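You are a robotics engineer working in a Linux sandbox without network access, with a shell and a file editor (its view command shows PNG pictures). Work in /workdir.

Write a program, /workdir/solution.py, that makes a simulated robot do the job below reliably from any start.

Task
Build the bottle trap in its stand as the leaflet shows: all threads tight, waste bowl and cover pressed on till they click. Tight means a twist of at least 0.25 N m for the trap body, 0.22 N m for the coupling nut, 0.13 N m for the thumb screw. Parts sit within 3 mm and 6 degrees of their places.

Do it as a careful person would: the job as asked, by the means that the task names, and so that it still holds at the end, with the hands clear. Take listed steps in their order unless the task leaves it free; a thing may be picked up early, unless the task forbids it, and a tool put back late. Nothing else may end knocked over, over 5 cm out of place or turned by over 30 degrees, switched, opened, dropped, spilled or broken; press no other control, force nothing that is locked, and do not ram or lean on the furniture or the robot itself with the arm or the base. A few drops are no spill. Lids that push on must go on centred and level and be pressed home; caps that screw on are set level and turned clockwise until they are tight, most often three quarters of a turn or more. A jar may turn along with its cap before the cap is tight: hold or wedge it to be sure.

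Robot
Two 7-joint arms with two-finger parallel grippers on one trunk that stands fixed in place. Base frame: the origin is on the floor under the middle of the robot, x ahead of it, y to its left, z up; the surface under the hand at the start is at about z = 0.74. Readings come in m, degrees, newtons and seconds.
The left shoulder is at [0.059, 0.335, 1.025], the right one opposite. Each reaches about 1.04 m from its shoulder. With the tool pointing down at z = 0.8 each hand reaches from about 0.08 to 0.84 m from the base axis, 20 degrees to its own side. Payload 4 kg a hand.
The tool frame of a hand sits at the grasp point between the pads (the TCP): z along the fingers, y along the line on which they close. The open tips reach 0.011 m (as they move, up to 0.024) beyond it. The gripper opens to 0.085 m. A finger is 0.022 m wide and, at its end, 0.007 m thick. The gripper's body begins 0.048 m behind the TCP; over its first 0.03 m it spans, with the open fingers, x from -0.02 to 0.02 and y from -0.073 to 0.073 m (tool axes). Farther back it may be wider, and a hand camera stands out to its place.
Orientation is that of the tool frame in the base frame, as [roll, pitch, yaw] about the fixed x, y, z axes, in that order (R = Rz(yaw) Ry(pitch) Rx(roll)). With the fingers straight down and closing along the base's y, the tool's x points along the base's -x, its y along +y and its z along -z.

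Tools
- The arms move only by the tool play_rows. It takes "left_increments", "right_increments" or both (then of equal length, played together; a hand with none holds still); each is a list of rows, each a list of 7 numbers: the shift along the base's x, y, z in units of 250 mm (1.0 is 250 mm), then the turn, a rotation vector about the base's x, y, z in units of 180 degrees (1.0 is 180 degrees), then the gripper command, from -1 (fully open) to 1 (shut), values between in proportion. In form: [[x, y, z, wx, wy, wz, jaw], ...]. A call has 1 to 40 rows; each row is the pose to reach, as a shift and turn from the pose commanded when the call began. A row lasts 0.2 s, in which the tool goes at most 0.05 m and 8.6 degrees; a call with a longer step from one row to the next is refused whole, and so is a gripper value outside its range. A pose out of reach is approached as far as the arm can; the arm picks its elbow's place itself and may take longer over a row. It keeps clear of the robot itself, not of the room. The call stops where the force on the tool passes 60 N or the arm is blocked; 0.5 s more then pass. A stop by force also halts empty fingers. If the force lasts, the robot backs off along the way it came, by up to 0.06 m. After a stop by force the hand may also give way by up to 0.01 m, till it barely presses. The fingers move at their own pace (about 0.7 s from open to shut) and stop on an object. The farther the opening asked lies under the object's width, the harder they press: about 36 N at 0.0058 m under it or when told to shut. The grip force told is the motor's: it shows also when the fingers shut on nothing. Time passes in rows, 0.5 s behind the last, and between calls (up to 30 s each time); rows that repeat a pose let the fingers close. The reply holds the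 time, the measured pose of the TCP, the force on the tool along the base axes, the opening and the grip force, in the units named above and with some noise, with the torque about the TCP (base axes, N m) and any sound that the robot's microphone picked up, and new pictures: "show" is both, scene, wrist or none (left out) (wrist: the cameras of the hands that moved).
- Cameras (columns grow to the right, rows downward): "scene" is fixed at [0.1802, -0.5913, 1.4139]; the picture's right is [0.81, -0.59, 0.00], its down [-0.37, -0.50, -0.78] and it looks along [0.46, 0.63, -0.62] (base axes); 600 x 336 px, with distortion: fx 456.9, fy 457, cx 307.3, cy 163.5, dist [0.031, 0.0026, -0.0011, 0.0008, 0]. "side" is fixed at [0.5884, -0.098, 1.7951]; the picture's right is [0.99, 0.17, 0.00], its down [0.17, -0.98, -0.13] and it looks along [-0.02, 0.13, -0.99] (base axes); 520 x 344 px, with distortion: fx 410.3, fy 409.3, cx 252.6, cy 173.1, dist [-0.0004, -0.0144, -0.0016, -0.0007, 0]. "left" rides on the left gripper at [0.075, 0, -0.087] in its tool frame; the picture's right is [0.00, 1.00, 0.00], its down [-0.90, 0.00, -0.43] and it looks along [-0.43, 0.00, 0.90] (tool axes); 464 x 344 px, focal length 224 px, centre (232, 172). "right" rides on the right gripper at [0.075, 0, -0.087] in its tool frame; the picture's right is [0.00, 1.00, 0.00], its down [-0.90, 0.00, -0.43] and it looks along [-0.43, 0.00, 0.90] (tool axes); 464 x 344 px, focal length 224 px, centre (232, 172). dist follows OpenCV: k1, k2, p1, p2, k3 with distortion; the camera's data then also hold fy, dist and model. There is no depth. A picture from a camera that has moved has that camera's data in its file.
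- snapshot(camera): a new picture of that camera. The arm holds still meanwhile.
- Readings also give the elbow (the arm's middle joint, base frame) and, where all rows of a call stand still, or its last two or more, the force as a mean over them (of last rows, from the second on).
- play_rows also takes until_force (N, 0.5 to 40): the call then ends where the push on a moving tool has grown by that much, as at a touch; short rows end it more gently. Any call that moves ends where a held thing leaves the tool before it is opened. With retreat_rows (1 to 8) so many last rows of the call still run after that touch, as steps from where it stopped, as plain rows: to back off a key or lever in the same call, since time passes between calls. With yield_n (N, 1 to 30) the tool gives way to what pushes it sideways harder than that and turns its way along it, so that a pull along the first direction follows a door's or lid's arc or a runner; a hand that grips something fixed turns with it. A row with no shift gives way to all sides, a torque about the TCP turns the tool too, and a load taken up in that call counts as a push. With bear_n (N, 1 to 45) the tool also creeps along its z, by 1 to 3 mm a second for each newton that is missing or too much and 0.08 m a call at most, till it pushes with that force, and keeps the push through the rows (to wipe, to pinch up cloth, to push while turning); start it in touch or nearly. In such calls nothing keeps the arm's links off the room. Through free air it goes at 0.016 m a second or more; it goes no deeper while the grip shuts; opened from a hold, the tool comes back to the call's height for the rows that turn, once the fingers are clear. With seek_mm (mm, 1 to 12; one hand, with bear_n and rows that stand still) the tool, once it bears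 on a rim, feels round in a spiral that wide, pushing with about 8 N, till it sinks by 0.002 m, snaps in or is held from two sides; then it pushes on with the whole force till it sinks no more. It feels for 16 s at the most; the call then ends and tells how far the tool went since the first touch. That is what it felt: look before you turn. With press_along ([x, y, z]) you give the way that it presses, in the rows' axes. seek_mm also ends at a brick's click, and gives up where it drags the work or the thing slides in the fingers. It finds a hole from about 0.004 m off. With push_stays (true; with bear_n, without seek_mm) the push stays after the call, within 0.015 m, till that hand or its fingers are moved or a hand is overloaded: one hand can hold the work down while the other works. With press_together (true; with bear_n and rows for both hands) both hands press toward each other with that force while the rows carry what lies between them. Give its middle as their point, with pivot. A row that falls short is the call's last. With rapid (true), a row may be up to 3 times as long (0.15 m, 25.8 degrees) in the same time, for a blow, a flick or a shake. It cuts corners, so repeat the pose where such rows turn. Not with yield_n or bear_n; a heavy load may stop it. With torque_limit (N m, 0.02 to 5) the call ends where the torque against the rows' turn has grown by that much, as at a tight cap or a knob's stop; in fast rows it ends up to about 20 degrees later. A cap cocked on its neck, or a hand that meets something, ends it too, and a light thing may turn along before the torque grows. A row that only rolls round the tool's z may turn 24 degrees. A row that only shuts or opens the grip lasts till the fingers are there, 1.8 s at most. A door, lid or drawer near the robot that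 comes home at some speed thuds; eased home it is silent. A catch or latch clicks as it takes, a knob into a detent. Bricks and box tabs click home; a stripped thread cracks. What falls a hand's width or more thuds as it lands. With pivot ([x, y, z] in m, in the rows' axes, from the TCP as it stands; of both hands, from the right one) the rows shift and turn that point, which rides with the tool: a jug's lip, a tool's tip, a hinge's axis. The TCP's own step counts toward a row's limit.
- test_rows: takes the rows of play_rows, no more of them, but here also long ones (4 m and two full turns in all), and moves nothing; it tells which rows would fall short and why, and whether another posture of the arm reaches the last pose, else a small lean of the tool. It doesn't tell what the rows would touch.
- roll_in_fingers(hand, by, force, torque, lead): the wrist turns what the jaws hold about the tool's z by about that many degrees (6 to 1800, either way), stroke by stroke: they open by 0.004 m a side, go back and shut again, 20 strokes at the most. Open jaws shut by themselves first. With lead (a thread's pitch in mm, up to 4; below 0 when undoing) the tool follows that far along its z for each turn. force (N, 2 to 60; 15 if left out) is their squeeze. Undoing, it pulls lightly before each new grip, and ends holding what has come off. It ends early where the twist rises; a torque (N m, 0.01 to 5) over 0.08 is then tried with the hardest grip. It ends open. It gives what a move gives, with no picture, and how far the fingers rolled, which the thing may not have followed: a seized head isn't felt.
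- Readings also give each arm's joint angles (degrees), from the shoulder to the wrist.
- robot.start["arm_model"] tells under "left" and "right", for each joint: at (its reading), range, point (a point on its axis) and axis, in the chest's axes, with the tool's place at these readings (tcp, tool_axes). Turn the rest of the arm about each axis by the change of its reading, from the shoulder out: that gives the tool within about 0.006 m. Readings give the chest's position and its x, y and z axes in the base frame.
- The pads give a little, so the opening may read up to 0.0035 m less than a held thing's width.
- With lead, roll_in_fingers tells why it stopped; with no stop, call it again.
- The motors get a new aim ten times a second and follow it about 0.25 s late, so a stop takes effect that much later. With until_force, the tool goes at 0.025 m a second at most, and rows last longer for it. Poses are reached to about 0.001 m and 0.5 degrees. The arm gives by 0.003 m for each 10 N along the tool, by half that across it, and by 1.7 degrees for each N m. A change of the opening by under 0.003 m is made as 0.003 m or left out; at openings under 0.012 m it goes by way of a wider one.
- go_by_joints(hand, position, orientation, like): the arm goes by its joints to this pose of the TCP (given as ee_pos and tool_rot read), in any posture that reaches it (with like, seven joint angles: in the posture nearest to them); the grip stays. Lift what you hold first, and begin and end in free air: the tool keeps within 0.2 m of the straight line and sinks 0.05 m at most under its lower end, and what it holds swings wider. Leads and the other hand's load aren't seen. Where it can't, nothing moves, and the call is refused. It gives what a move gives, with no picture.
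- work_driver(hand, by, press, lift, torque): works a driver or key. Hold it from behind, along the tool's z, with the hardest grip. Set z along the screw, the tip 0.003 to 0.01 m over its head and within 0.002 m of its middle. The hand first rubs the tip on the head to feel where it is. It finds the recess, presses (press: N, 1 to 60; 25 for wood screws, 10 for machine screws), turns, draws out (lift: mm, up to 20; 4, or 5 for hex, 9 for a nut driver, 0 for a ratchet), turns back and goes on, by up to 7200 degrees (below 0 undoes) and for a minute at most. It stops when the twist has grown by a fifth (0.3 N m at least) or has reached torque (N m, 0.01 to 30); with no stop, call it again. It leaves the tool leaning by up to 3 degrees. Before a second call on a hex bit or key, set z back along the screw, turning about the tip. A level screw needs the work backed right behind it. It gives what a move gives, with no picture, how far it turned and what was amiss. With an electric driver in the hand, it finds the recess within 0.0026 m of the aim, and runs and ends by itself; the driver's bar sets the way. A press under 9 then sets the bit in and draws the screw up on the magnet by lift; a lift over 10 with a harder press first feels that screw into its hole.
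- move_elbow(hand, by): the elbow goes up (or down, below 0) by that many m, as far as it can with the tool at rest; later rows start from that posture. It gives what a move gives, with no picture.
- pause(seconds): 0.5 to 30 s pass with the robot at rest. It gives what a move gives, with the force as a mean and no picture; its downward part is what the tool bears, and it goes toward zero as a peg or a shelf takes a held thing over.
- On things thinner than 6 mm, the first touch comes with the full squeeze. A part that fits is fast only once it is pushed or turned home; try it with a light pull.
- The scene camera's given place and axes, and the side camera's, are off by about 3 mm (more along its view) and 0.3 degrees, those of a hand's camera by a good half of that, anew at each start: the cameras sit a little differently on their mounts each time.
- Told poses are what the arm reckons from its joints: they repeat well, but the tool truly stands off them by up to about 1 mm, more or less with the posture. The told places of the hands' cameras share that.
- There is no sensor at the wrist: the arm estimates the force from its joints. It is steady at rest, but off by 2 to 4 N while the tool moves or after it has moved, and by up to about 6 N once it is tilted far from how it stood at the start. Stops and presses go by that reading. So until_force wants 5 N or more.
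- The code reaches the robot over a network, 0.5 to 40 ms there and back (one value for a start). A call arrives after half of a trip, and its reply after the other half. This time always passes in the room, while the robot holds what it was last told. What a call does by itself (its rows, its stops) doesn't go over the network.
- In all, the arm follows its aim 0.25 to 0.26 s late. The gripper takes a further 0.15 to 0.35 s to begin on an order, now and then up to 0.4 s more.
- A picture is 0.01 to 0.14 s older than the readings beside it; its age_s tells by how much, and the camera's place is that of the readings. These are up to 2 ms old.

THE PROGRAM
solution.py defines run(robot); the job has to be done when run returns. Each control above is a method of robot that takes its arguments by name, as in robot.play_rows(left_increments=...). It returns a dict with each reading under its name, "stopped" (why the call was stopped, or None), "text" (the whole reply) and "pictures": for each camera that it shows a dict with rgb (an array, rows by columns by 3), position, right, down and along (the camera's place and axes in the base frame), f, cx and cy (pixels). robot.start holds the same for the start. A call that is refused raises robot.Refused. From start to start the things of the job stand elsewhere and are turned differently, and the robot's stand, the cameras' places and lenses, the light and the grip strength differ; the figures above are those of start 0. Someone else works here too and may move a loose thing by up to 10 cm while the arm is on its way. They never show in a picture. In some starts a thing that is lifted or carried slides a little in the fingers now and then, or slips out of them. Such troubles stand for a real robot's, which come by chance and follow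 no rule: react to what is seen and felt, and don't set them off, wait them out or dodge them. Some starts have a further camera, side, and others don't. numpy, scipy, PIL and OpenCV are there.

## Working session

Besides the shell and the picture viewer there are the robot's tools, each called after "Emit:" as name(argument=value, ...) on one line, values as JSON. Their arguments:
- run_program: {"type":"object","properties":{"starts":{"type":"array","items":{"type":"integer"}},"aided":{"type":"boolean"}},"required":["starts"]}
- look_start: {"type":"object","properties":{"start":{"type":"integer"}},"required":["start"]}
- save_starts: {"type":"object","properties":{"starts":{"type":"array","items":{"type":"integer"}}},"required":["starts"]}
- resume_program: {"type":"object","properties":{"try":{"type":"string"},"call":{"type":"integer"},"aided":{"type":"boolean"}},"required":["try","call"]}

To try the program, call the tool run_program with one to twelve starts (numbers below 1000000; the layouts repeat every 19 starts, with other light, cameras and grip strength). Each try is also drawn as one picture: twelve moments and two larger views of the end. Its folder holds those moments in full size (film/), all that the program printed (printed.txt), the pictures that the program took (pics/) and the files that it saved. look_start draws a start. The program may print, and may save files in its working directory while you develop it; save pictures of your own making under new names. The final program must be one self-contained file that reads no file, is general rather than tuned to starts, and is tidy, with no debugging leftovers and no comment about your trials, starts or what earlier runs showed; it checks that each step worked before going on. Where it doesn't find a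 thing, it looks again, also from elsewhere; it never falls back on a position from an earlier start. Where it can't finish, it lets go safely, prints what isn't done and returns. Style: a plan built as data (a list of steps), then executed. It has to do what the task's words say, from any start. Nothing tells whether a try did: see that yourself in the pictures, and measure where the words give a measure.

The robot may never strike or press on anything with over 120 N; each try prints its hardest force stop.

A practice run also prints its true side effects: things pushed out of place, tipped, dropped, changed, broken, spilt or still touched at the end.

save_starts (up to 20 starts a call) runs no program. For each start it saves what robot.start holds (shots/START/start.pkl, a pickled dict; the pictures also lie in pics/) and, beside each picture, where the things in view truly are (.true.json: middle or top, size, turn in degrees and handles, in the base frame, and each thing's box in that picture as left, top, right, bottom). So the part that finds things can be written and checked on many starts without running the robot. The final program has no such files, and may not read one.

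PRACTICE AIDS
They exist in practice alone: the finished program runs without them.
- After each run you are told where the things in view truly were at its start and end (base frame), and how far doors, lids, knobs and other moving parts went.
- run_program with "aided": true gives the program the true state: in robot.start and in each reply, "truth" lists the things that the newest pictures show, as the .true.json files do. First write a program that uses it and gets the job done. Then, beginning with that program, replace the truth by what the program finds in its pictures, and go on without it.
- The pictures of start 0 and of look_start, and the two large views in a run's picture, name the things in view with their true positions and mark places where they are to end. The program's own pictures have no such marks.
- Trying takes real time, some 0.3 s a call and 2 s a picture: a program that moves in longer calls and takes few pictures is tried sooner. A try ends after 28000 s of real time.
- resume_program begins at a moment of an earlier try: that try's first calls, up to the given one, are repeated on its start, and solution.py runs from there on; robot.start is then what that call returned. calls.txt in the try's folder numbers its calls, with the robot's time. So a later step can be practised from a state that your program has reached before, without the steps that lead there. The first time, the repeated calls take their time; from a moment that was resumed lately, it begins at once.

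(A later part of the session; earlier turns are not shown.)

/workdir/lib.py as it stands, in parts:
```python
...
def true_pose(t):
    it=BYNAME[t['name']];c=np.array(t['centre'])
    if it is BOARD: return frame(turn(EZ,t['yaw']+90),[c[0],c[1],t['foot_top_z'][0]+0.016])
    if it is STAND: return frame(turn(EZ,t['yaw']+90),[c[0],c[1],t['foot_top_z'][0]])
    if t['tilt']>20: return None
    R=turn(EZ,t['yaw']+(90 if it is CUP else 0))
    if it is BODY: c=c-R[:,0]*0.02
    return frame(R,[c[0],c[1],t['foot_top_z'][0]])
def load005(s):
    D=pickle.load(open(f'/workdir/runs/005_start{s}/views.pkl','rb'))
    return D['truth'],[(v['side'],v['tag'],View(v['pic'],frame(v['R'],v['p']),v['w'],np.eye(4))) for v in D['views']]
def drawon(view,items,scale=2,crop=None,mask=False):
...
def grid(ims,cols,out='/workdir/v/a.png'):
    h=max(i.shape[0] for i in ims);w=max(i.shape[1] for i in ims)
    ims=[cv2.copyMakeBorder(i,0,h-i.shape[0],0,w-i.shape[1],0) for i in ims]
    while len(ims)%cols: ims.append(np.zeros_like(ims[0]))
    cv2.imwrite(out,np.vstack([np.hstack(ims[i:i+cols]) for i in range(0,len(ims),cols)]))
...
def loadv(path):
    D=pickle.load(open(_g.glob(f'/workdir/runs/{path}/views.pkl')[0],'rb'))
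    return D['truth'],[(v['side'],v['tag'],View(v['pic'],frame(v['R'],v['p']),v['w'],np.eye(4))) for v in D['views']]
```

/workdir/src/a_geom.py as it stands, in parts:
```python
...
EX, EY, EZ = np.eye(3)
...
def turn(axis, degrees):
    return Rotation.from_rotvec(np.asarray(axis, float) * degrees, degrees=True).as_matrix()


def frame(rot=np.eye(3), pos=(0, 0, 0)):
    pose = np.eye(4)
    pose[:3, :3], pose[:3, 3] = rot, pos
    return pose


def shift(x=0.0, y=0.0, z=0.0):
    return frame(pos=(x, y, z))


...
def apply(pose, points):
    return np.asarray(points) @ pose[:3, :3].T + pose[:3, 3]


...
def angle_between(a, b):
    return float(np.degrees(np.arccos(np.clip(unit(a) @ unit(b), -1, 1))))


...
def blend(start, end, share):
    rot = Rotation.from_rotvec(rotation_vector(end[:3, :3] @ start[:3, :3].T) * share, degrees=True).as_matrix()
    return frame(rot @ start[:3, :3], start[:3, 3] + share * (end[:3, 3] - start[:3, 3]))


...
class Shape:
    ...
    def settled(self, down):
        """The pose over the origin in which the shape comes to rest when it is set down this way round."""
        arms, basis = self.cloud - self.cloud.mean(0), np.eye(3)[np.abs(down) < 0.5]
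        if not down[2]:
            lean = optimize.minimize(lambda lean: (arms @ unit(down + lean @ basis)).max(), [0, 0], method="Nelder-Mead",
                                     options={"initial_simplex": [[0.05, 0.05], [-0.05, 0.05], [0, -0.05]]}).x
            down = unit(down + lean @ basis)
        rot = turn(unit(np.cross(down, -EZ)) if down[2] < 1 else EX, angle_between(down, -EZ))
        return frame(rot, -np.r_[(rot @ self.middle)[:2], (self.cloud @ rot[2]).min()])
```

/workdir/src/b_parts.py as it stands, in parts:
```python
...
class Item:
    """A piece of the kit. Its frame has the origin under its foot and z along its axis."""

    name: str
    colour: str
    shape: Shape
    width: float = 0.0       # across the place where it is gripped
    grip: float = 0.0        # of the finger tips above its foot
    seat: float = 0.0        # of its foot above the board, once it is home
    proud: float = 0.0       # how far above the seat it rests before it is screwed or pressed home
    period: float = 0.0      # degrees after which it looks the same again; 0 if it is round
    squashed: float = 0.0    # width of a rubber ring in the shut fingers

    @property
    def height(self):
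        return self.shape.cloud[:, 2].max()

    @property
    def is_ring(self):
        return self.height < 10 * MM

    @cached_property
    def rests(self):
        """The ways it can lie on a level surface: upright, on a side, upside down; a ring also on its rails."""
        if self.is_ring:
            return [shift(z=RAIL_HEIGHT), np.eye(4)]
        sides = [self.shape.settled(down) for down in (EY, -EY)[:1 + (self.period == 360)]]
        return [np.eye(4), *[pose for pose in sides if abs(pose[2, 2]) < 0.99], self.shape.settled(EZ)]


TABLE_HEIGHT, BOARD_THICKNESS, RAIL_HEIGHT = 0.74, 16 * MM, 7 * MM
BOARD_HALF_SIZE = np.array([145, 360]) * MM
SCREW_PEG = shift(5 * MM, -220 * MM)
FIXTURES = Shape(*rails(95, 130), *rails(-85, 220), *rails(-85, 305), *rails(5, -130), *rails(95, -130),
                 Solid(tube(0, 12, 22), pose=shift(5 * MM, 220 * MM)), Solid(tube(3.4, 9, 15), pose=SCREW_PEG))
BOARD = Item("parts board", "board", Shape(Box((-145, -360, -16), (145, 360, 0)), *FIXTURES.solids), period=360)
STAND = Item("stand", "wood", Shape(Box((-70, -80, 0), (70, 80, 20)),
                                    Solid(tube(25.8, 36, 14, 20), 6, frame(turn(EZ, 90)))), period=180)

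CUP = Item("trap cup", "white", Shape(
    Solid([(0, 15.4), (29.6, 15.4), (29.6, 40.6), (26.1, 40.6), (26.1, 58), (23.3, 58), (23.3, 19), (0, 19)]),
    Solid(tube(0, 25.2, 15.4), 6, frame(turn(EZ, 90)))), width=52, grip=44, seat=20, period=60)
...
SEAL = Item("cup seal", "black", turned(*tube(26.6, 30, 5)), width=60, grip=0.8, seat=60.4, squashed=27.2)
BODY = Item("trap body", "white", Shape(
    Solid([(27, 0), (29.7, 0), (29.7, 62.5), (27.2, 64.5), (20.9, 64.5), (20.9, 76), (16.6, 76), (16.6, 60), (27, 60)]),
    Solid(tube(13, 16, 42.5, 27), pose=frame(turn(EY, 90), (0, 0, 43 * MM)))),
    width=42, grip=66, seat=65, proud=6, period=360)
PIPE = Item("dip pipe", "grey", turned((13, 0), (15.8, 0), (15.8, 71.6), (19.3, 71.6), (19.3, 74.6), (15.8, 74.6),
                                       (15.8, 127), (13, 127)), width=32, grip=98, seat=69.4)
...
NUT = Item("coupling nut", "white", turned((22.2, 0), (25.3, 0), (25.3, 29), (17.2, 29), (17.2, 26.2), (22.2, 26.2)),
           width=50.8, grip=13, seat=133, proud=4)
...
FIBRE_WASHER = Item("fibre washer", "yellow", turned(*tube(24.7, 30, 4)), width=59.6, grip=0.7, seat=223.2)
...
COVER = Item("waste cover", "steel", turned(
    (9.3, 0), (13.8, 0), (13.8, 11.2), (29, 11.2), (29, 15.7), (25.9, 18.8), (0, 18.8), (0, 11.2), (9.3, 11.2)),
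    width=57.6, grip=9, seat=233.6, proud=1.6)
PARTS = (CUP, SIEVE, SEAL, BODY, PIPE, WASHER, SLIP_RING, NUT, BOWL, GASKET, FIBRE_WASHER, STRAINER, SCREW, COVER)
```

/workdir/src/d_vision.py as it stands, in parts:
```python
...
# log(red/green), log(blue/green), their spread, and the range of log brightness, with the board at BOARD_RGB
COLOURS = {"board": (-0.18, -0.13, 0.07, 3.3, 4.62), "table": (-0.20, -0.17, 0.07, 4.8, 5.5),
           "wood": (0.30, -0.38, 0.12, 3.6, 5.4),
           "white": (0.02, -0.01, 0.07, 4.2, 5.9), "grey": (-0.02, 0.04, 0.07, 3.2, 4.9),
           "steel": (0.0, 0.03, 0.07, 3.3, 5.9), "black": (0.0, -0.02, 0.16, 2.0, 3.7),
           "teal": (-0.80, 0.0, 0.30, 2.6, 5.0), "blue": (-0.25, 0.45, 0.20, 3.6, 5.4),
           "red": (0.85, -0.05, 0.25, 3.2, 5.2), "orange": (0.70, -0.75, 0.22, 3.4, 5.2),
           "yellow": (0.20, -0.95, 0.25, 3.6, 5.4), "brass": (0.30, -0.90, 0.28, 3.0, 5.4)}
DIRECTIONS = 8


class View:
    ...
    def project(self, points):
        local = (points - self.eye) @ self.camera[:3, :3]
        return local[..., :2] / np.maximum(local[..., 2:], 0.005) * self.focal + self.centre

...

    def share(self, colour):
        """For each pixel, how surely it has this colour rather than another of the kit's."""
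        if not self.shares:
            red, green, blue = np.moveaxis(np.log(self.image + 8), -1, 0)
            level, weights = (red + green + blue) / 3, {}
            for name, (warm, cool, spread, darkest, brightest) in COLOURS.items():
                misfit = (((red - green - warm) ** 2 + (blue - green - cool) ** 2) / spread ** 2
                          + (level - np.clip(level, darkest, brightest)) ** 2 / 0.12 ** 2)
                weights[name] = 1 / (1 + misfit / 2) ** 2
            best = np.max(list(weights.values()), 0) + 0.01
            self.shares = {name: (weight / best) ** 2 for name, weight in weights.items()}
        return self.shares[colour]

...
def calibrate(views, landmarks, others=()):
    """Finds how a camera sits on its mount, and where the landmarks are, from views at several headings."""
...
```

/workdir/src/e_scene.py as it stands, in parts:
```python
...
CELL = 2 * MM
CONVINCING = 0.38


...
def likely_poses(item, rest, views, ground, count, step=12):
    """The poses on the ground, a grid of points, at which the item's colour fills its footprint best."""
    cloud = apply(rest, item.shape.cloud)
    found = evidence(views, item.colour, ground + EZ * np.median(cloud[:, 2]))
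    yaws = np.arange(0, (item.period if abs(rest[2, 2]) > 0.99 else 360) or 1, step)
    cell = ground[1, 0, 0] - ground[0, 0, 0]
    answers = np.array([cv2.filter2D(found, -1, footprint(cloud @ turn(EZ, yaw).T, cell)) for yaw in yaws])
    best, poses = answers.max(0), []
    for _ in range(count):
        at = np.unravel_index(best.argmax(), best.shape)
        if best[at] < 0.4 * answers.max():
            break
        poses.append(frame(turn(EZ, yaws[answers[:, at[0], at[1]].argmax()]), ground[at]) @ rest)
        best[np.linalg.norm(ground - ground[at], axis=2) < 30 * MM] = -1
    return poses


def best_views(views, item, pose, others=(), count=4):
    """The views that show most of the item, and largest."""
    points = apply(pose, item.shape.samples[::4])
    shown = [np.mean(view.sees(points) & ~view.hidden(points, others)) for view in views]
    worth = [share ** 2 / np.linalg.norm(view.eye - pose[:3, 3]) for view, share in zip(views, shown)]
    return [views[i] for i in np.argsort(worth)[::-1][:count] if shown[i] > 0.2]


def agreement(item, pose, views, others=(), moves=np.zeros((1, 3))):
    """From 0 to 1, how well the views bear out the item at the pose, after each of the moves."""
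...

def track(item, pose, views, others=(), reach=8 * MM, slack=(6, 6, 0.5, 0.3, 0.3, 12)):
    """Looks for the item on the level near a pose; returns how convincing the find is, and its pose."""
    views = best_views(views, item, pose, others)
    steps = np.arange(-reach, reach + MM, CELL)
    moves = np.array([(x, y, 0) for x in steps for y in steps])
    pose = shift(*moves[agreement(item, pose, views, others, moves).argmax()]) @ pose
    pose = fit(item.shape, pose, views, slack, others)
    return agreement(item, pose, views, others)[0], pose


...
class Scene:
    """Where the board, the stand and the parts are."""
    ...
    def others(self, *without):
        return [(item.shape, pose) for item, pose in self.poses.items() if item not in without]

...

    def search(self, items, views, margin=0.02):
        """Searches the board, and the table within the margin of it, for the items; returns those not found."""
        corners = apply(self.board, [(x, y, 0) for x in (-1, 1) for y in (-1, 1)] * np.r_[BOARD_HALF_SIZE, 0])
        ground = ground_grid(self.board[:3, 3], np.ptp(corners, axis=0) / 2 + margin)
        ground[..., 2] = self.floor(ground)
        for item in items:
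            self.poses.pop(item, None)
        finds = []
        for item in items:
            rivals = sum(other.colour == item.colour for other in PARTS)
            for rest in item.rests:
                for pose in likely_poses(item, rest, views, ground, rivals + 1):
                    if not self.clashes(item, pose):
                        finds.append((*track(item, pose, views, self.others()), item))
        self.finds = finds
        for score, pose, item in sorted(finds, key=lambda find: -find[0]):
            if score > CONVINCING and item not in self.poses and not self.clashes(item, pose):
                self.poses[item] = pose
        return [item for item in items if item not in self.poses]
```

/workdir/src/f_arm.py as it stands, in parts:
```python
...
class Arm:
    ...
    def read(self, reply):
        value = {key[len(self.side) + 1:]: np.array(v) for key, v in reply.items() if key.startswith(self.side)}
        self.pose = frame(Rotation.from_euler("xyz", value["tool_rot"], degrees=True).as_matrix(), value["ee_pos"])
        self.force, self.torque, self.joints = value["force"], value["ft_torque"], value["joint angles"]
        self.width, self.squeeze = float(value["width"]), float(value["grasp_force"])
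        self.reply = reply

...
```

```bash
cd /workdir && cat > t3.py <<'E'
from lib import *
import sys
def prep(s):
    T,V=loadv(f'027_start{s}') if s>18 else load005(s)
    V=[x for x in V if x[1]!='near']
    B=true_pose(T['trap parts board']);S=B@shift(0.04);bs=[]
    for side in ('left','right'):
        m,(b,st)=calibrate([v for sd,tag,v in V if sd==side],[(BOARD.shape,B),(STAND.shape,S)]);bs.append((b,st))
    return T,[v for sd,tag,v in V],Scene(blend(bs[0][0],bs[1][0],0.5),blend(bs[0][1],bs[1][1],0.5))
if __name__=='__main__':
  for s in eval(sys.argv[1]):
    T,vs,sn=prep(s);t=time.time();miss=sn.search(PARTS,vs);out=[]
    for p in PARTS:
        tt=T.get(p.name);P=sn.poses.get(p)
        err=lambda Q:np.linalg.norm(apply(Q,p.shape.middle)-tt['centre'])*1000
        ok=lambda Q:err(Q)<6 and abs(angle_between(Q[:3,2],EZ)-tt['tilt'])<25
        f=[(x[0],x[1]) for x in sn.finds if x[2] is p]
        good=max([x for x,Q in f if ok(Q)],default=0);flip=max([x for x,Q in f if not ok(Q) and err(Q)<12],default=0);bad=max([x for x,Q in f if err(Q)>=12],default=0)
        out.append('%s%s %2d/%2d/%2d'%(p.name.split()[-1][:4] if p is not FIBRE_WASHER else 'fibr','' if P is not None and ok(P) else '!!',good*100,flip*100,bad*100))
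    print(s,'%.0fs'%(time.time()-t),' '.join(out))
E
(python3 t3.py 19,20,21,22,5,17 > /tmp/o1 & python3 t3.py 23,24,26,27,28 > /tmp/o2; wait); cat /tmp/o1 /tmp/o2
```

```text
19 10s cup 75/73/61 siev!! 75/85/ 0 seal 48/42/ 0 body 78/52/48 pipe 43/39/16 wash 68/53/ 0 ring 67/55/ 0 nut 83/53/45 bowl 76/47/44 gask 72/59/ 0 fibr 67/59/ 0 stra 63/38/49 scre 63/ 0/42 cove 59/45/52
20 10s cup 74/71/62 siev!! 73/80/ 0 seal!! 35/30/ 0 body 76/54/48 pipe!! 24/20/ 0 wash 68/56/ 0 ring 63/53/ 0 nut 74/ 0/52 bowl 77/45/49 gask 68/58/ 0 fibr 68/59/ 0 stra 60/38/52 scre 67/ 0/37 cove 54/39/51
21 9s cup 71/71/61 siev!! 74/84/ 0 seal 41/37/ 0 body 68/ 0/47 pipe!! 37/29/ 0 wash 67/58/ 0 ring 67/58/ 0 nut 69/49/44 bowl 76/45/47 gask 70/62/ 0 fibr 67/60/ 0 stra 58/38/39 scre 58/ 0/35 cove 64/46/50
22 11s cup 77/73/57 siev!! 72/83/ 0 seal 44/ 0/ 0 body 75/ 0/46 pipe 49/46/ 0 wash 70/58/ 0 ring 67/52/ 0 nut 71/59/49 bowl 75/50/55 gask 58/51/ 0 fibr 66/56/ 0 stra 57/33/35 scre 65/ 0/35 cove 47/33/46
5 12s cup 72/71/53 siev 77/68/31 seal 39/31/ 0 body!!  0/54/35 pipe 42/37/ 0 wash 67/52/ 0 ring 64/52/ 0 nut!!  0/43/38 bowl 68/41/47 gask 51/ 0/ 0 fibr 70/63/ 0 stra 67/40/54 scre 65/ 0/33 cove 65/41/56
17 10s cup 76/73/58 siev!! 77/80/ 0 seal 46/35/ 0 body 70/ 0/43 pipe!! 28/27/ 0 wash 68/51/ 0 ring 64/55/ 0 nut 91/56/42 bowl 79/44/54 gask 71/ 0/ 0 fibr 70/54/ 0 stra 62/36/31 scre 68/ 0/33 cove 48/ 0/54
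23 9s cup!! 72/72/60 siev!! 74/83/ 0 seal 38/35/ 0 body 71/43/50 pipe 41/36/ 0 wash 66/58/ 0 ring 66/53/ 0 nut 67/45/44 bowl 73/44/53 gask 67/ 0/ 0 fibr 67/58/ 0 stra 54/39/44 scre 69/ 0/46 cove 67/41/53
24 11s cup 75/71/55 siev 74/74/28 seal 46/ 0/ 0 body!!  0/56/48 pipe 44/35/ 0 wash 68/54/ 0 ring 67/55/ 0 nut!!  0/ 0/43 bowl 66/42/50 gask 58/ 0/ 0 fibr 67/60/ 0 stra 55/32/53 scre 64/ 0/36 cove 59/43/55
26 8s cup 76/73/58 siev 74/74/34 seal 42/37/ 0 body 76/41/45 pipe 41/36/ 0 wash 69/58/ 0 ring 66/58/ 0 nut 82/52/44 bowl 70/44/54 gask 72/60/ 0 fibr 64/56/ 0 stra 54/36/ 0 scre 61/ 0/38 cove!!  0/ 0/51
27 11s cup 70/64/56 siev!! 76/84/ 0 seal 47/40/ 0 body 73/ 0/43 pipe!! 33/27/19 wash 66/53/ 0 ring 59/45/ 0 nut 65/50/48 bowl 72/42/47 gask 59/52/ 0 fibr 64/56/ 0 stra 58/39/43 scre 62/ 0/40 cove!!  0/ 0/55
28 12s cup 76/74/61 siev 80/80/31 seal 46/ 0/ 0 body 80/46/50 pipe!!  0/ 0/26 wash 69/56/ 0 ring 68/57/ 0 nut 86/57/53 bowl 70/47/58 gask 67/58/ 0 fibr 67/59/ 0 stra 53/38/42 scre 68/ 0/41 cove 57/42/47
```

```bash
cd /workdir && cat > t6.py <<'E'
from t3 import *
ims=[]
for s,it in ((20,PIPE),(28,PIPE),(26,COVER),(24,NUT),(24,BODY),(20,SEAL)):
    T,vs,sn=prep(s);tt=T[it.name];P=true_pose(tt)
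    if P is None: P=frame(pos=np.array(tt['centre'])-[0,0,0.03]);print(tt)
    bv=best_views(vs,it,P);bv+= [bv[0]]*(4-len(bv));row=[]
    for v in bv:
        c=v.project(apply(P,it.shape.middle)).astype(int);sh=cv2.cvtColor((v.share(it.colour)*255).astype(np.uint8),cv2.COLOR_GRAY2BGR);sh[~v.free]=(80,0,0)
        for im in (np.clip(v.image[:,:,::-1]*1.2,0,255).astype(np.uint8),sh):
            im=cv2.copyMakeBorder(im,60,60,60,60,0)[c[1]:c[1]+120,c[0]:c[0]+120];row.append(cv2.resize(im,(200,200)))
    print(s,it.name,[ '%.2f/%.2f'%tuple(np.ravel(v.agreement(it,P))) for v in bv]);ims+=row
grid(ims,8)
E
python3 t6.py
```

```text
20 dip pipe ['0.27/0.99', '0.36/0.99', '0.22/0.99', '0.33/0.93']
28 dip pipe ['0.39/0.98', '0.28/0.50', '0.21/0.47', '0.39/0.98']
26 waste cover ['0.46/0.99', '0.37/0.99', '0.35/0.99', '0.42/0.99']
24 coupling nut ['0.65/0.99', '0.66/0.99', '0.72/0.99', '0.76/0.98']
{'name': 'trap body', 'centre': [0.748, 0.163, 0.775], 'size': [0.1, 0.06, 0.076], 'yaw': -180.0, 'tilt': 90, 'foot_top_z': [0.732, 0.818]}
24 trap body ['0.21/0.99', '0.11/0.99', '0.12/0.99', '0.09/0.98']
20 cup seal ['0.27/0.99', '0.22/0.99', '0.25/0.99', '0.36/0.99']
```

View /workdir/v/a.png

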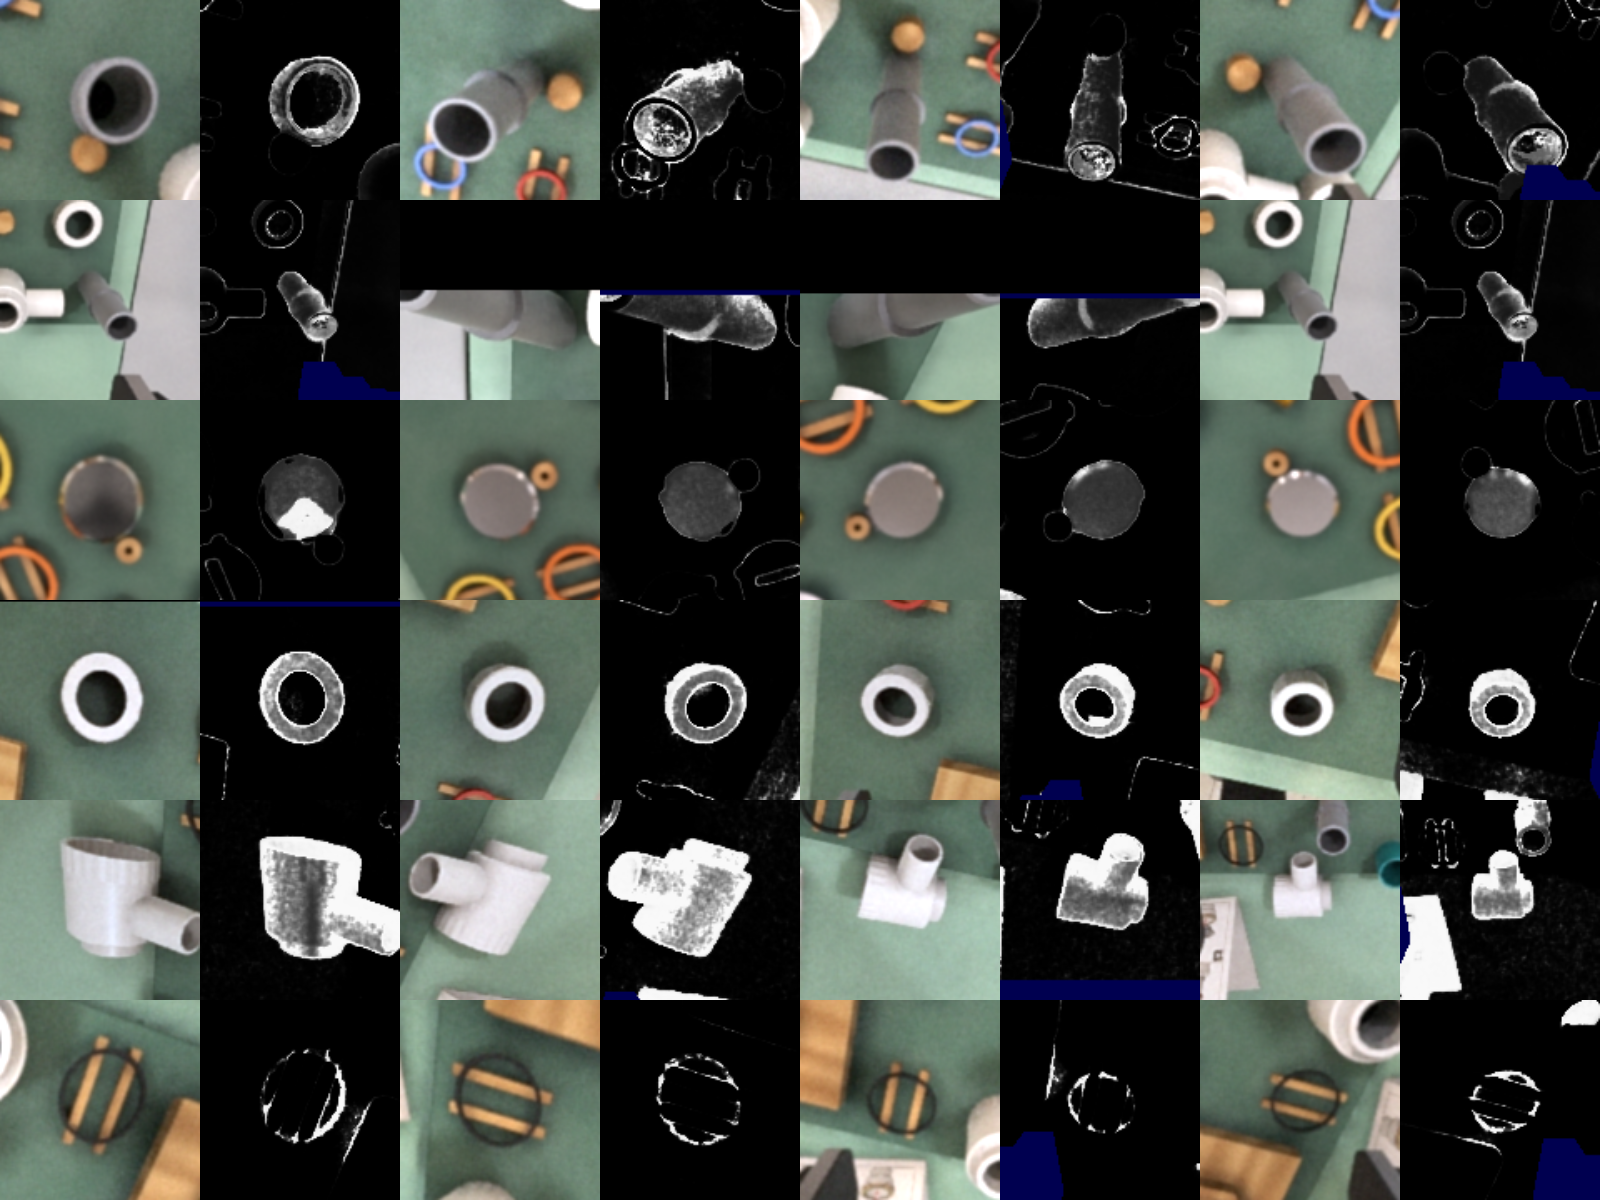

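```bash
cd /workdir && python3 - <<'E'
s=open('src/d_vision.py').read()
i=s.index('COLOURS = ');j=s.index('DIRECTIONS = 8')
s=s[:i]+'''COLOURS = {"board": (-0.18, -0.13, 0.07, 3.3, 4.62), "table": (-0.20, -0.17, 0.07, 4.8, 5.5),
           "wood": (0.30, -0.38, 0.12, 3.6, 5.4), "white": (0.04, 0.01, 0.08, 4.3, 5.9),
           "grey": (0.02, 0.04, 0.08, 3.4, 5.1), "steel": (0.03, 0.03, 0.08, 3.6, 5.9),
           "black": (0.0, -0.06, 0.16, 2.0, 3.95), "teal": (-0.80, 0.0, 0.30, 2.6, 5.0),
           "blue": (-0.25, 0.45, 0.20, 3.6, 5.4), "red": (0.85, -0.05, 0.25, 3.2, 5.2),
           "orange": (0.70, -0.75, 0.22, 3.4, 5.2), "yellow": (0.20, -0.95, 0.25, 3.6, 5.4),
           "brass": (0.30, -0.90, 0.28, 3.0, 5.4)}
KINDRED = ({"white", "grey", "steel", "black"}, {"yellow", "brass"})
'''+s[j:]
i=s.index('    def share(self');j=s.index('    @cached_property\n    def edge_maps')
s=s[:i]+'''    @cached_property
    def likeness(self):
        """For each colour, how much each pixel looks like it."""
        red, green, blue = np.moveaxis(np.log(self.image + 8), -1, 0)
        level, likeness = (red + green + blue) / 3, {}
        for name, (warm, cool, spread, darkest, brightest) in COLOURS.items():
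            misfit = (((red - green - warm) ** 2 + (blue - green - cool) ** 2) / spread ** 2
                      + (level - np.clip(level, darkest, brightest)) ** 2 / 0.12 ** 2)
            likeness[name] = 1 / (1 + misfit / 2) ** 2
        return likeness

    def share(self, colour):
        """For each pixel, how surely it has this colour rather than an unrelated one."""
        if colour not in self.shares:
            kin = next((group for group in KINDRED if colour in group), set()) - {colour}
            best = np.max([likeness for name, likeness in self.likeness.items() if name not in kin], 0)
            self.shares[colour] = (self.likeness[colour] / (best + 0.01)) ** 2
        return self.shares[colour]

'''+s[j:]
open('src/d_vision.py','w').write(s)
s=open('src/b_parts.py').read()
i=s.index('        sides = [self');j=s.index('TABLE_HEIGHT')
s=s[:i]+'''        side = self.shape.settled(EY)
        sides = [side] if abs(side[2, 2]) < 0.99 else []
        if self.period == 360:
            sides += [side @ frame(turn(EZ, -roll)) for roll in (35, 102, 169, 204)]
        return [np.eye(4), *sides, self.shape.settled(EZ)]


'''+s[j:]
open('src/b_parts.py','w').write(s)
s=open('src/e_scene.py').read()
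s=s.replace('''    cloud = apply(rest, item.shape.cloud)
''','''    rest = shift(*-apply(rest, item.shape.middle)[:2]) @ rest
    cloud = apply(rest, item.shape.cloud)
''')
s=s.replace("margin=0.02","margin=0.12").replace("rivals + 1)","rivals + 2)")
s=s.replace("finds.append((*track(item, pose, views, self.others()), item))","""score, pose = track(item, pose, views, self.others(), slack=LEVEL if abs(rest[2, 2]) > 0.99 else ASKEW)
                        finds.append((score - 0.13 * (rest[2, 2] < -0.99), pose, item))""")
s=s.replace("slack=(6, 6, 0.5, 0.3, 0.3, 12)","slack=LEVEL").replace("CONVINCING = 0.38","CONVINCING = 0.38\nLEVEL, ASKEW = (6, 6, 0.5, 0.3, 0.3, 12), (6, 6, 5, 10, 10, 12)")
open('src/e_scene.py','w').write(s)
s=open('src/a_geom.py').read()
s=s.replace('''"""The pose over the origin in which the shape comes to rest when it is set down this way round."""''','''"""The pose in which the shape comes to rest at height 0 when it is set down this way round."""''')
s=s.replace("return frame(rot, -np.r_[(rot @ self.middle)[:2], (self.cloud @ rot[2]).min()])","return frame(rot, -EZ * (self.cloud @ rot[2]).min())")
open('src/a_geom.py','w').write(s)
E
python3 -c "
from lib import *
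print([round(np.degrees(np.arctan2(r[2,0],r[2,1]))) for r in BODY.rests[1:-1]])"
(python3 t3.py 19,20,21,22,5,17 > /tmp/o1 & python3 t3.py 23,24,26,27,28 > /tmp/o2; wait); cat /tmp/o1 /tmp/o2
```

```text
[-168, 157, 90, 23, -12]
19 18s cup 75/60/56 siev 75/72/ 0 seal 51/43/ 0 body 80/40/48 pipe 63/43/48 wash 68/53/ 0 ring 67/55/ 0 nut 89/43/45 bowl 76/38/51 gask 72/59/ 0 fibr 82/70/22 stra 82/34/54 scre 64/ 0/44 cove 80/48/65
20 17s cup 74/58/57 siev 73/67/ 0 seal 46/41/ 9 body 76/41/48 pipe 63/44/47 wash 68/55/ 0 ring 63/53/ 0 nut 74/ 0/45 bowl 78/41/53 gask 68/58/ 0 fibr 81/69/21 stra 82/32/51 scre 68/ 0/41 cove 79/44/66
21 18s cup 72/58/56 siev 74/71/ 0 seal 49/43/ 8 body 70/ 0/56 pipe 64/45/26 wash 67/57/ 0 ring 66/58/ 0 nut 75/37/53 bowl 77/42/53 gask 70/62/ 0 fibr 82/72/21 stra 80/32/49 scre 67/ 0/43 cove 80/45/67
22 17s cup 77/61/55 siev 72/70/ 0 seal 56/ 0/ 0 body 73/ 0/60 pipe 71/52/50 wash 71/58/ 0 ring 66/52/ 0 nut 72/40/48 bowl 75/47/50 gask 58/51/ 0 fibr 80/67/25 stra 84/34/46 scre 67/ 0/43 cove 75/39/67
5 19s cup 78/62/53 siev 77/55/31 seal 47/38/ 0 body!! 65/65/56 pipe 65/45/38 wash 67/51/ 0 ring 64/51/ 0 nut 88/41/43 bowl 75/37/49 gask 51/ 0/ 0 fibr 80/70/17 stra 83/35/59 scre 68/ 0/39 cove 82/39/65
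17 19s cup 77/62/57 siev 77/67/ 0 seal 53/39/ 0 body!!  0/55/61 pipe 65/47/32 wash 67/51/ 0 ring 64/55/ 0 nut 91/43/43 bowl 79/35/53 gask 71/ 0/ 0 fibr 75/63/17 stra 79/37/56 scre 70/ 0/40 cove 76/38/65
23 17s cup 73/60/54 siev 74/71/ 0 seal 47/42/ 0 body 74/67/62 pipe 66/47/45 wash 67/57/ 0 ring 65/51/ 0 nut 73/32/49 bowl 73/32/55 gask 67/ 0/ 0 fibr 80/67/26 stra 78/43/55 scre 69/ 0/42 cove 80/38/73
24 17s cup 75/59/56 siev 74/61/30 seal 50/ 0/ 0 body 70/64/57 pipe 71/49/27 wash 68/54/ 0 ring 66/54/ 0 nut 88/41/46 bowl 67/40/50 gask 58/ 0/ 0 fibr 81/70/25 stra 79/31/58 scre 65/ 0/41 cove 79/45/67
26 18s cup 76/62/54 siev 74/61/21 seal 54/46/ 0 body 78/39/45 pipe 68/49/52 wash 69/58/ 0 ring 65/58/ 0 nut 83/40/61 bowl 70/39/54 gask 72/61/ 0 fibr 82/72/21 stra 77/32/51 scre 61/ 0/42 cove 72/47/67
27 16s cup 71/52/57 siev 76/71/ 0 seal 51/43/ 0 body 75/ 0/57 pipe 64/43/39 wash 66/53/ 0 ring 58/43/ 0 nut 69/38/51 bowl 74/38/50 gask 59/52/ 0 fibr 81/69/26 stra 76/30/51 scre 65/ 0/52 cove 73/37/66
28 18s cup 77/61/58 siev 80/67/18 seal 52/ 0/ 6 body 80/39/49 pipe 62/42/46 wash 69/56/ 0 ring 67/56/ 0 nut 88/46/53 bowl 71/42/53 gask 67/58/ 0 fibr 82/72/20 stra 79/36/58 scre 67/ 0/42 cove 80/46/65
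```

```bash
cd /workdir && cat > t7.py <<'E'
from t3 import *
ims=[]
for s,it in ((17,BODY),(5,BODY),(23,BODY)):
    T,vs,sn=prep(s);tt=T[it.name];sn.search(PARTS,vs);print(tt)
    f=sorted([x for x in sn.finds if x[2] is it and np.linalg.norm(apply(x[1],it.shape.middle)-tt['centre'])<0.04],key=lambda x:-x[0])
    for sc,P,_ in f[:4]: print('  %.2f'%sc,np.round(apply(P,it.shape.middle)*1000),'axis',P[:3,2],'outlet',P[:3,0])
    for sc,P,_ in f[:2]:
      for v in best_views(vs,it,f[0][1]):
        c=v.project(apply(P,it.shape.middle)).astype(int);c=np.clip(c,60,v.size-60)
        ims.append(drawon(v,[(it.shape,P)],scale=1.7,crop=(c[0]-60,c[1]-60,c[0]+60,c[1]+60)))
grid(ims,8)
E
python3 t7.py
```

```text
{'name': 'trap body', 'centre': [0.693, 0.248, 0.776], 'size': [0.1, 0.06, 0.076], 'yaw': -43.0, 'tilt': 90, 'foot_top_z': [0.727, 0.826]}
  0.62 [679. 262. 806.] axis [-0.687 -0.726 -0.012] outlet [-0.009 -0.008  1.   ]
  0.60 [693. 249. 795.] axis [-0.688 -0.725 -0.014] outlet [ 0.659 -0.633  0.406]
  0.55 [700. 255. 780.] axis [ 0.714  0.7   -0.029] outlet [ 0.673 -0.697 -0.247]
  0.54 [703. 248. 765.] axis [-0.735 -0.678  0.011] outlet [ 0.651 -0.71  -0.267]
{'name': 'trap body', 'centre': [0.748, 0.163, 0.775], 'size': [0.1, 0.06, 0.076], 'yaw': -180.0, 'tilt': 90, 'foot_top_z': [0.732, 0.818]}
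  0.65 [748. 163. 768.] axis [-0.003  1.    -0.009] outlet [-0.988 -0.004 -0.157]
  0.65 [749. 163. 779.] axis [-0.015  1.    -0.003] outlet [-0.933 -0.013  0.359]
  0.57 [767. 164. 792.] axis [-0.001  1.    -0.006] outlet [-0.051  0.006  0.999]
  0.50 [785. 167. 778.] axis [-0.137  0.99  -0.027] outlet [0.929 0.138 0.342]
{'name': 'trap body', 'centre': [0.693, 0.241, 0.781], 'size': [0.1, 0.06, 0.076], 'yaw': 77.0, 'tilt': 90, 'foot_top_z': [0.741, 0.821]}
  0.75 [692. 239. 782.] axis [ 0.98  -0.198 -0.007] outlet [ 0.192  0.958 -0.21 ]
  0.68 [692. 239. 791.] axis [ 0.981 -0.195 -0.007] outlet [0.191 0.952 0.241]
  0.62 [689. 220. 806.] axis [ 0.979 -0.203 -0.002] outlet [ 0.001 -0.004  1.   ]
  0.55 [681. 241. 795.] axis [-0.97   0.244  0.017] outlet [0.226 0.869 0.441]
```

View /workdir/v/a.png

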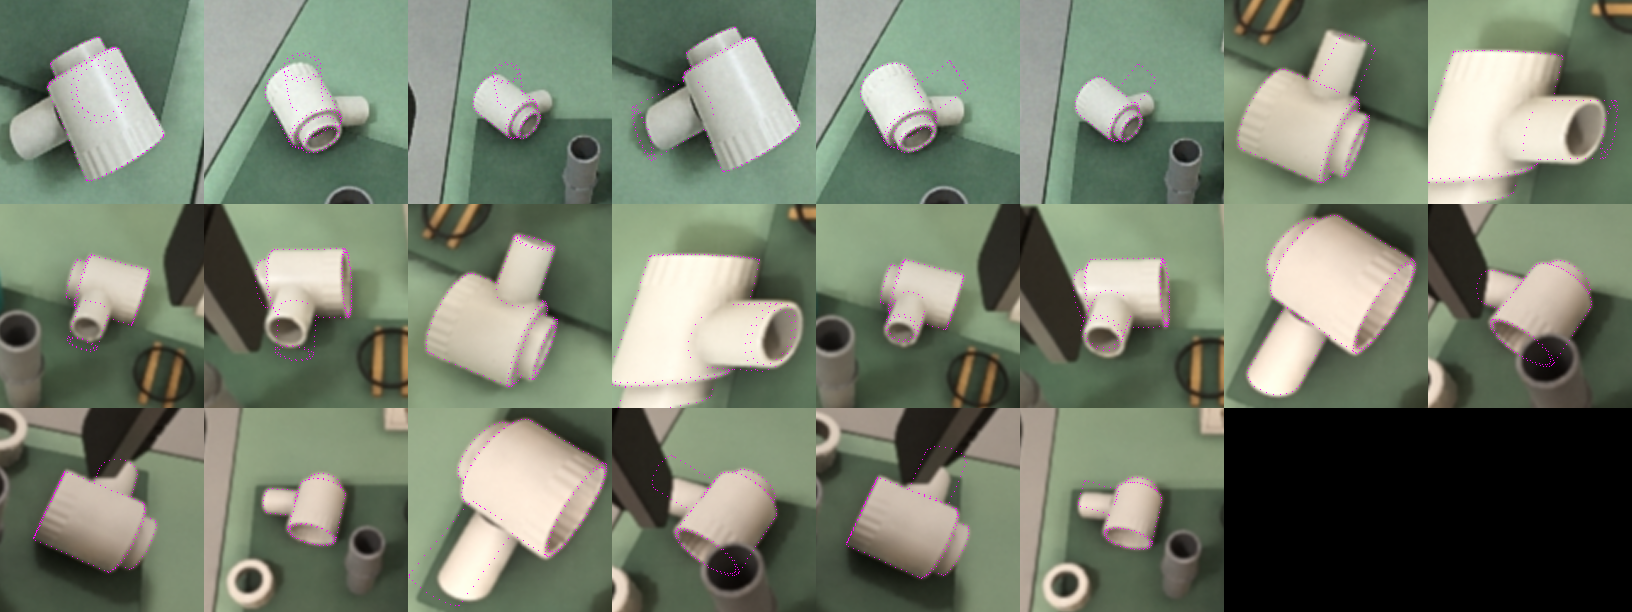

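```bash
cd /workdir && grep -n -A14 "def pickn" devlib.py | cut -c1-260; grep -n -A8 "def tip" devlib.py | cut -c1-200; grep -h "heard" runs/*/printed.txt | sed 's/.*\(heard[^]]*\).*/\1/' | cut -c1-100 | sort | uniq -c | sort -rn | head; cat e4.py | cut -c1-330; grep -l "seal" runs/01*/printed.txt | head -20
```

```text
80:def pickn(A,name,ztip,w,yaw=0,extra=0.02,high=1.0,jaw=1):
81-    A.go([A.pc[0],A.pc[1],max(high,A.pc[2])])
82-    for k in range(4):
83-        xy=where(name);p=np.array([xy[0],xy[1],ztip+tip(w)])
84-        A.go([p[0],p[1],high],yaw=yaw-round(A.yaw()),jaw=jawfor(w+extra));A.go(None,rz(yaw)@DOWN)
85-        A.go(p+[0,0,0.04]);A.snap()
86-        if np.linalg.norm(where(name)-xy)<0.002:
87-            A.go(p,step=0.015);A.grip(jaw);A.info('pick '+name)
88-            if A.w>0.004: break
89-            A.grip(jawfor(w+extra))
90-        A.go([p[0],p[1],high]);A.snap()
91-    A.up(0.02,step=0.01);A.go([p[0],p[1],high])
92-def spin(A,deg,lead=0.,step=20,**kw):
93-    n=int(np.ceil(abs(deg)/step))
94-    return A.play([[0,0,-lead*deg*k/n/360/0.25,0,0,-deg*k/n/180,A.jaw] for k in range(1,n+1)],**kw)
57:def tip(w):
58-    s=0.643-(0.0425-w/2)/0.05715
59-    return 0.011+0.05715*(np.sqrt(1-s*s)-0.766)
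60-def jawfor(w): return float(np.clip(1-2*w/0.085,-1,1))
61-def tr(robot,*names,cam='scene'):
62-    seen(robot.snapshot(camera=cam))
63-    for n in names:
64-        t=TRUTH[n];print('   ',n,t['centre'],'yaw',t['yaw'],'tilt',t['tilt'],t['foot_top_z'])
65-def pick(A,xy,ztip,w,yaw=0,extra=0.02,high=1.0,jaw=1):
      2 heard: snap
import pickle
def run(robot):
    L=Arm(robot,'left');R=Arm(robot,'right')
    T={t['name']:t for t in robot.start['truth']}
    b=np.array(T['trap parts board']['centre']);sx,sy=b[0]+0.04,b[1]
    out=[]
    def snap(A,tag):
        p=A.snap();out.append(dict(side=A.side,tag=tag,pic=p,p=A.p,R=A.R,w=A.w))
    def yawto(A,p,y0,y1):
        n=int(np.ceil(abs(y1-y0)/8));d=np.array(p)-A.p;n=max(n,int(np.ceil(np.linalg.norm(d)/0.045)))
        A.play([[*(d*i/n/0.25),0,0,(y1-y0)*i/n/180,A.jaw] for i in range(1,n+1)])
    for A,sg in ((L,1),(R,-1)):
        out.append(dict(side=A.side,tag='start',pic=robot.start['pictures'][A.side],p=A.p,R=A.R,w=A.w))
    R.go([0.42,-0.38,1.1],DOWN)
    for A,sg in ((L,1),(R,-1)):
        q=A.q[6]
        if q<0: yawto(A,A.p,0,-sg*180);yawto(A,A.p,0,-sg*180)
        A.go([sx-0.06,sy+sg*0.22,1.02],rz(sg*20)@DOWN);snap(A,'survey');A.info()
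        c=[sx-0.05,sy+sg*0.12,0.95]
        y=20
        for y1 in (0,90,180,270):
            yawto(A,c,sg*y,sg*y1);y=y1;snap(A,'cal');A.info()
            A.jaw={0:-0.5,90:0,180:-1,270:-1}[y1]
        yawto(A,[sx+0.03,sy+sg*0.27,1.0],sg*y,sg*200);snap(A,'survey');A.info()
        yawto(A,[0.42,sg*0.38,1.1],sg*200,sg*30)
    pickle.dump(dict(views=out,truth=T),open('views.pkl','wb'))
```

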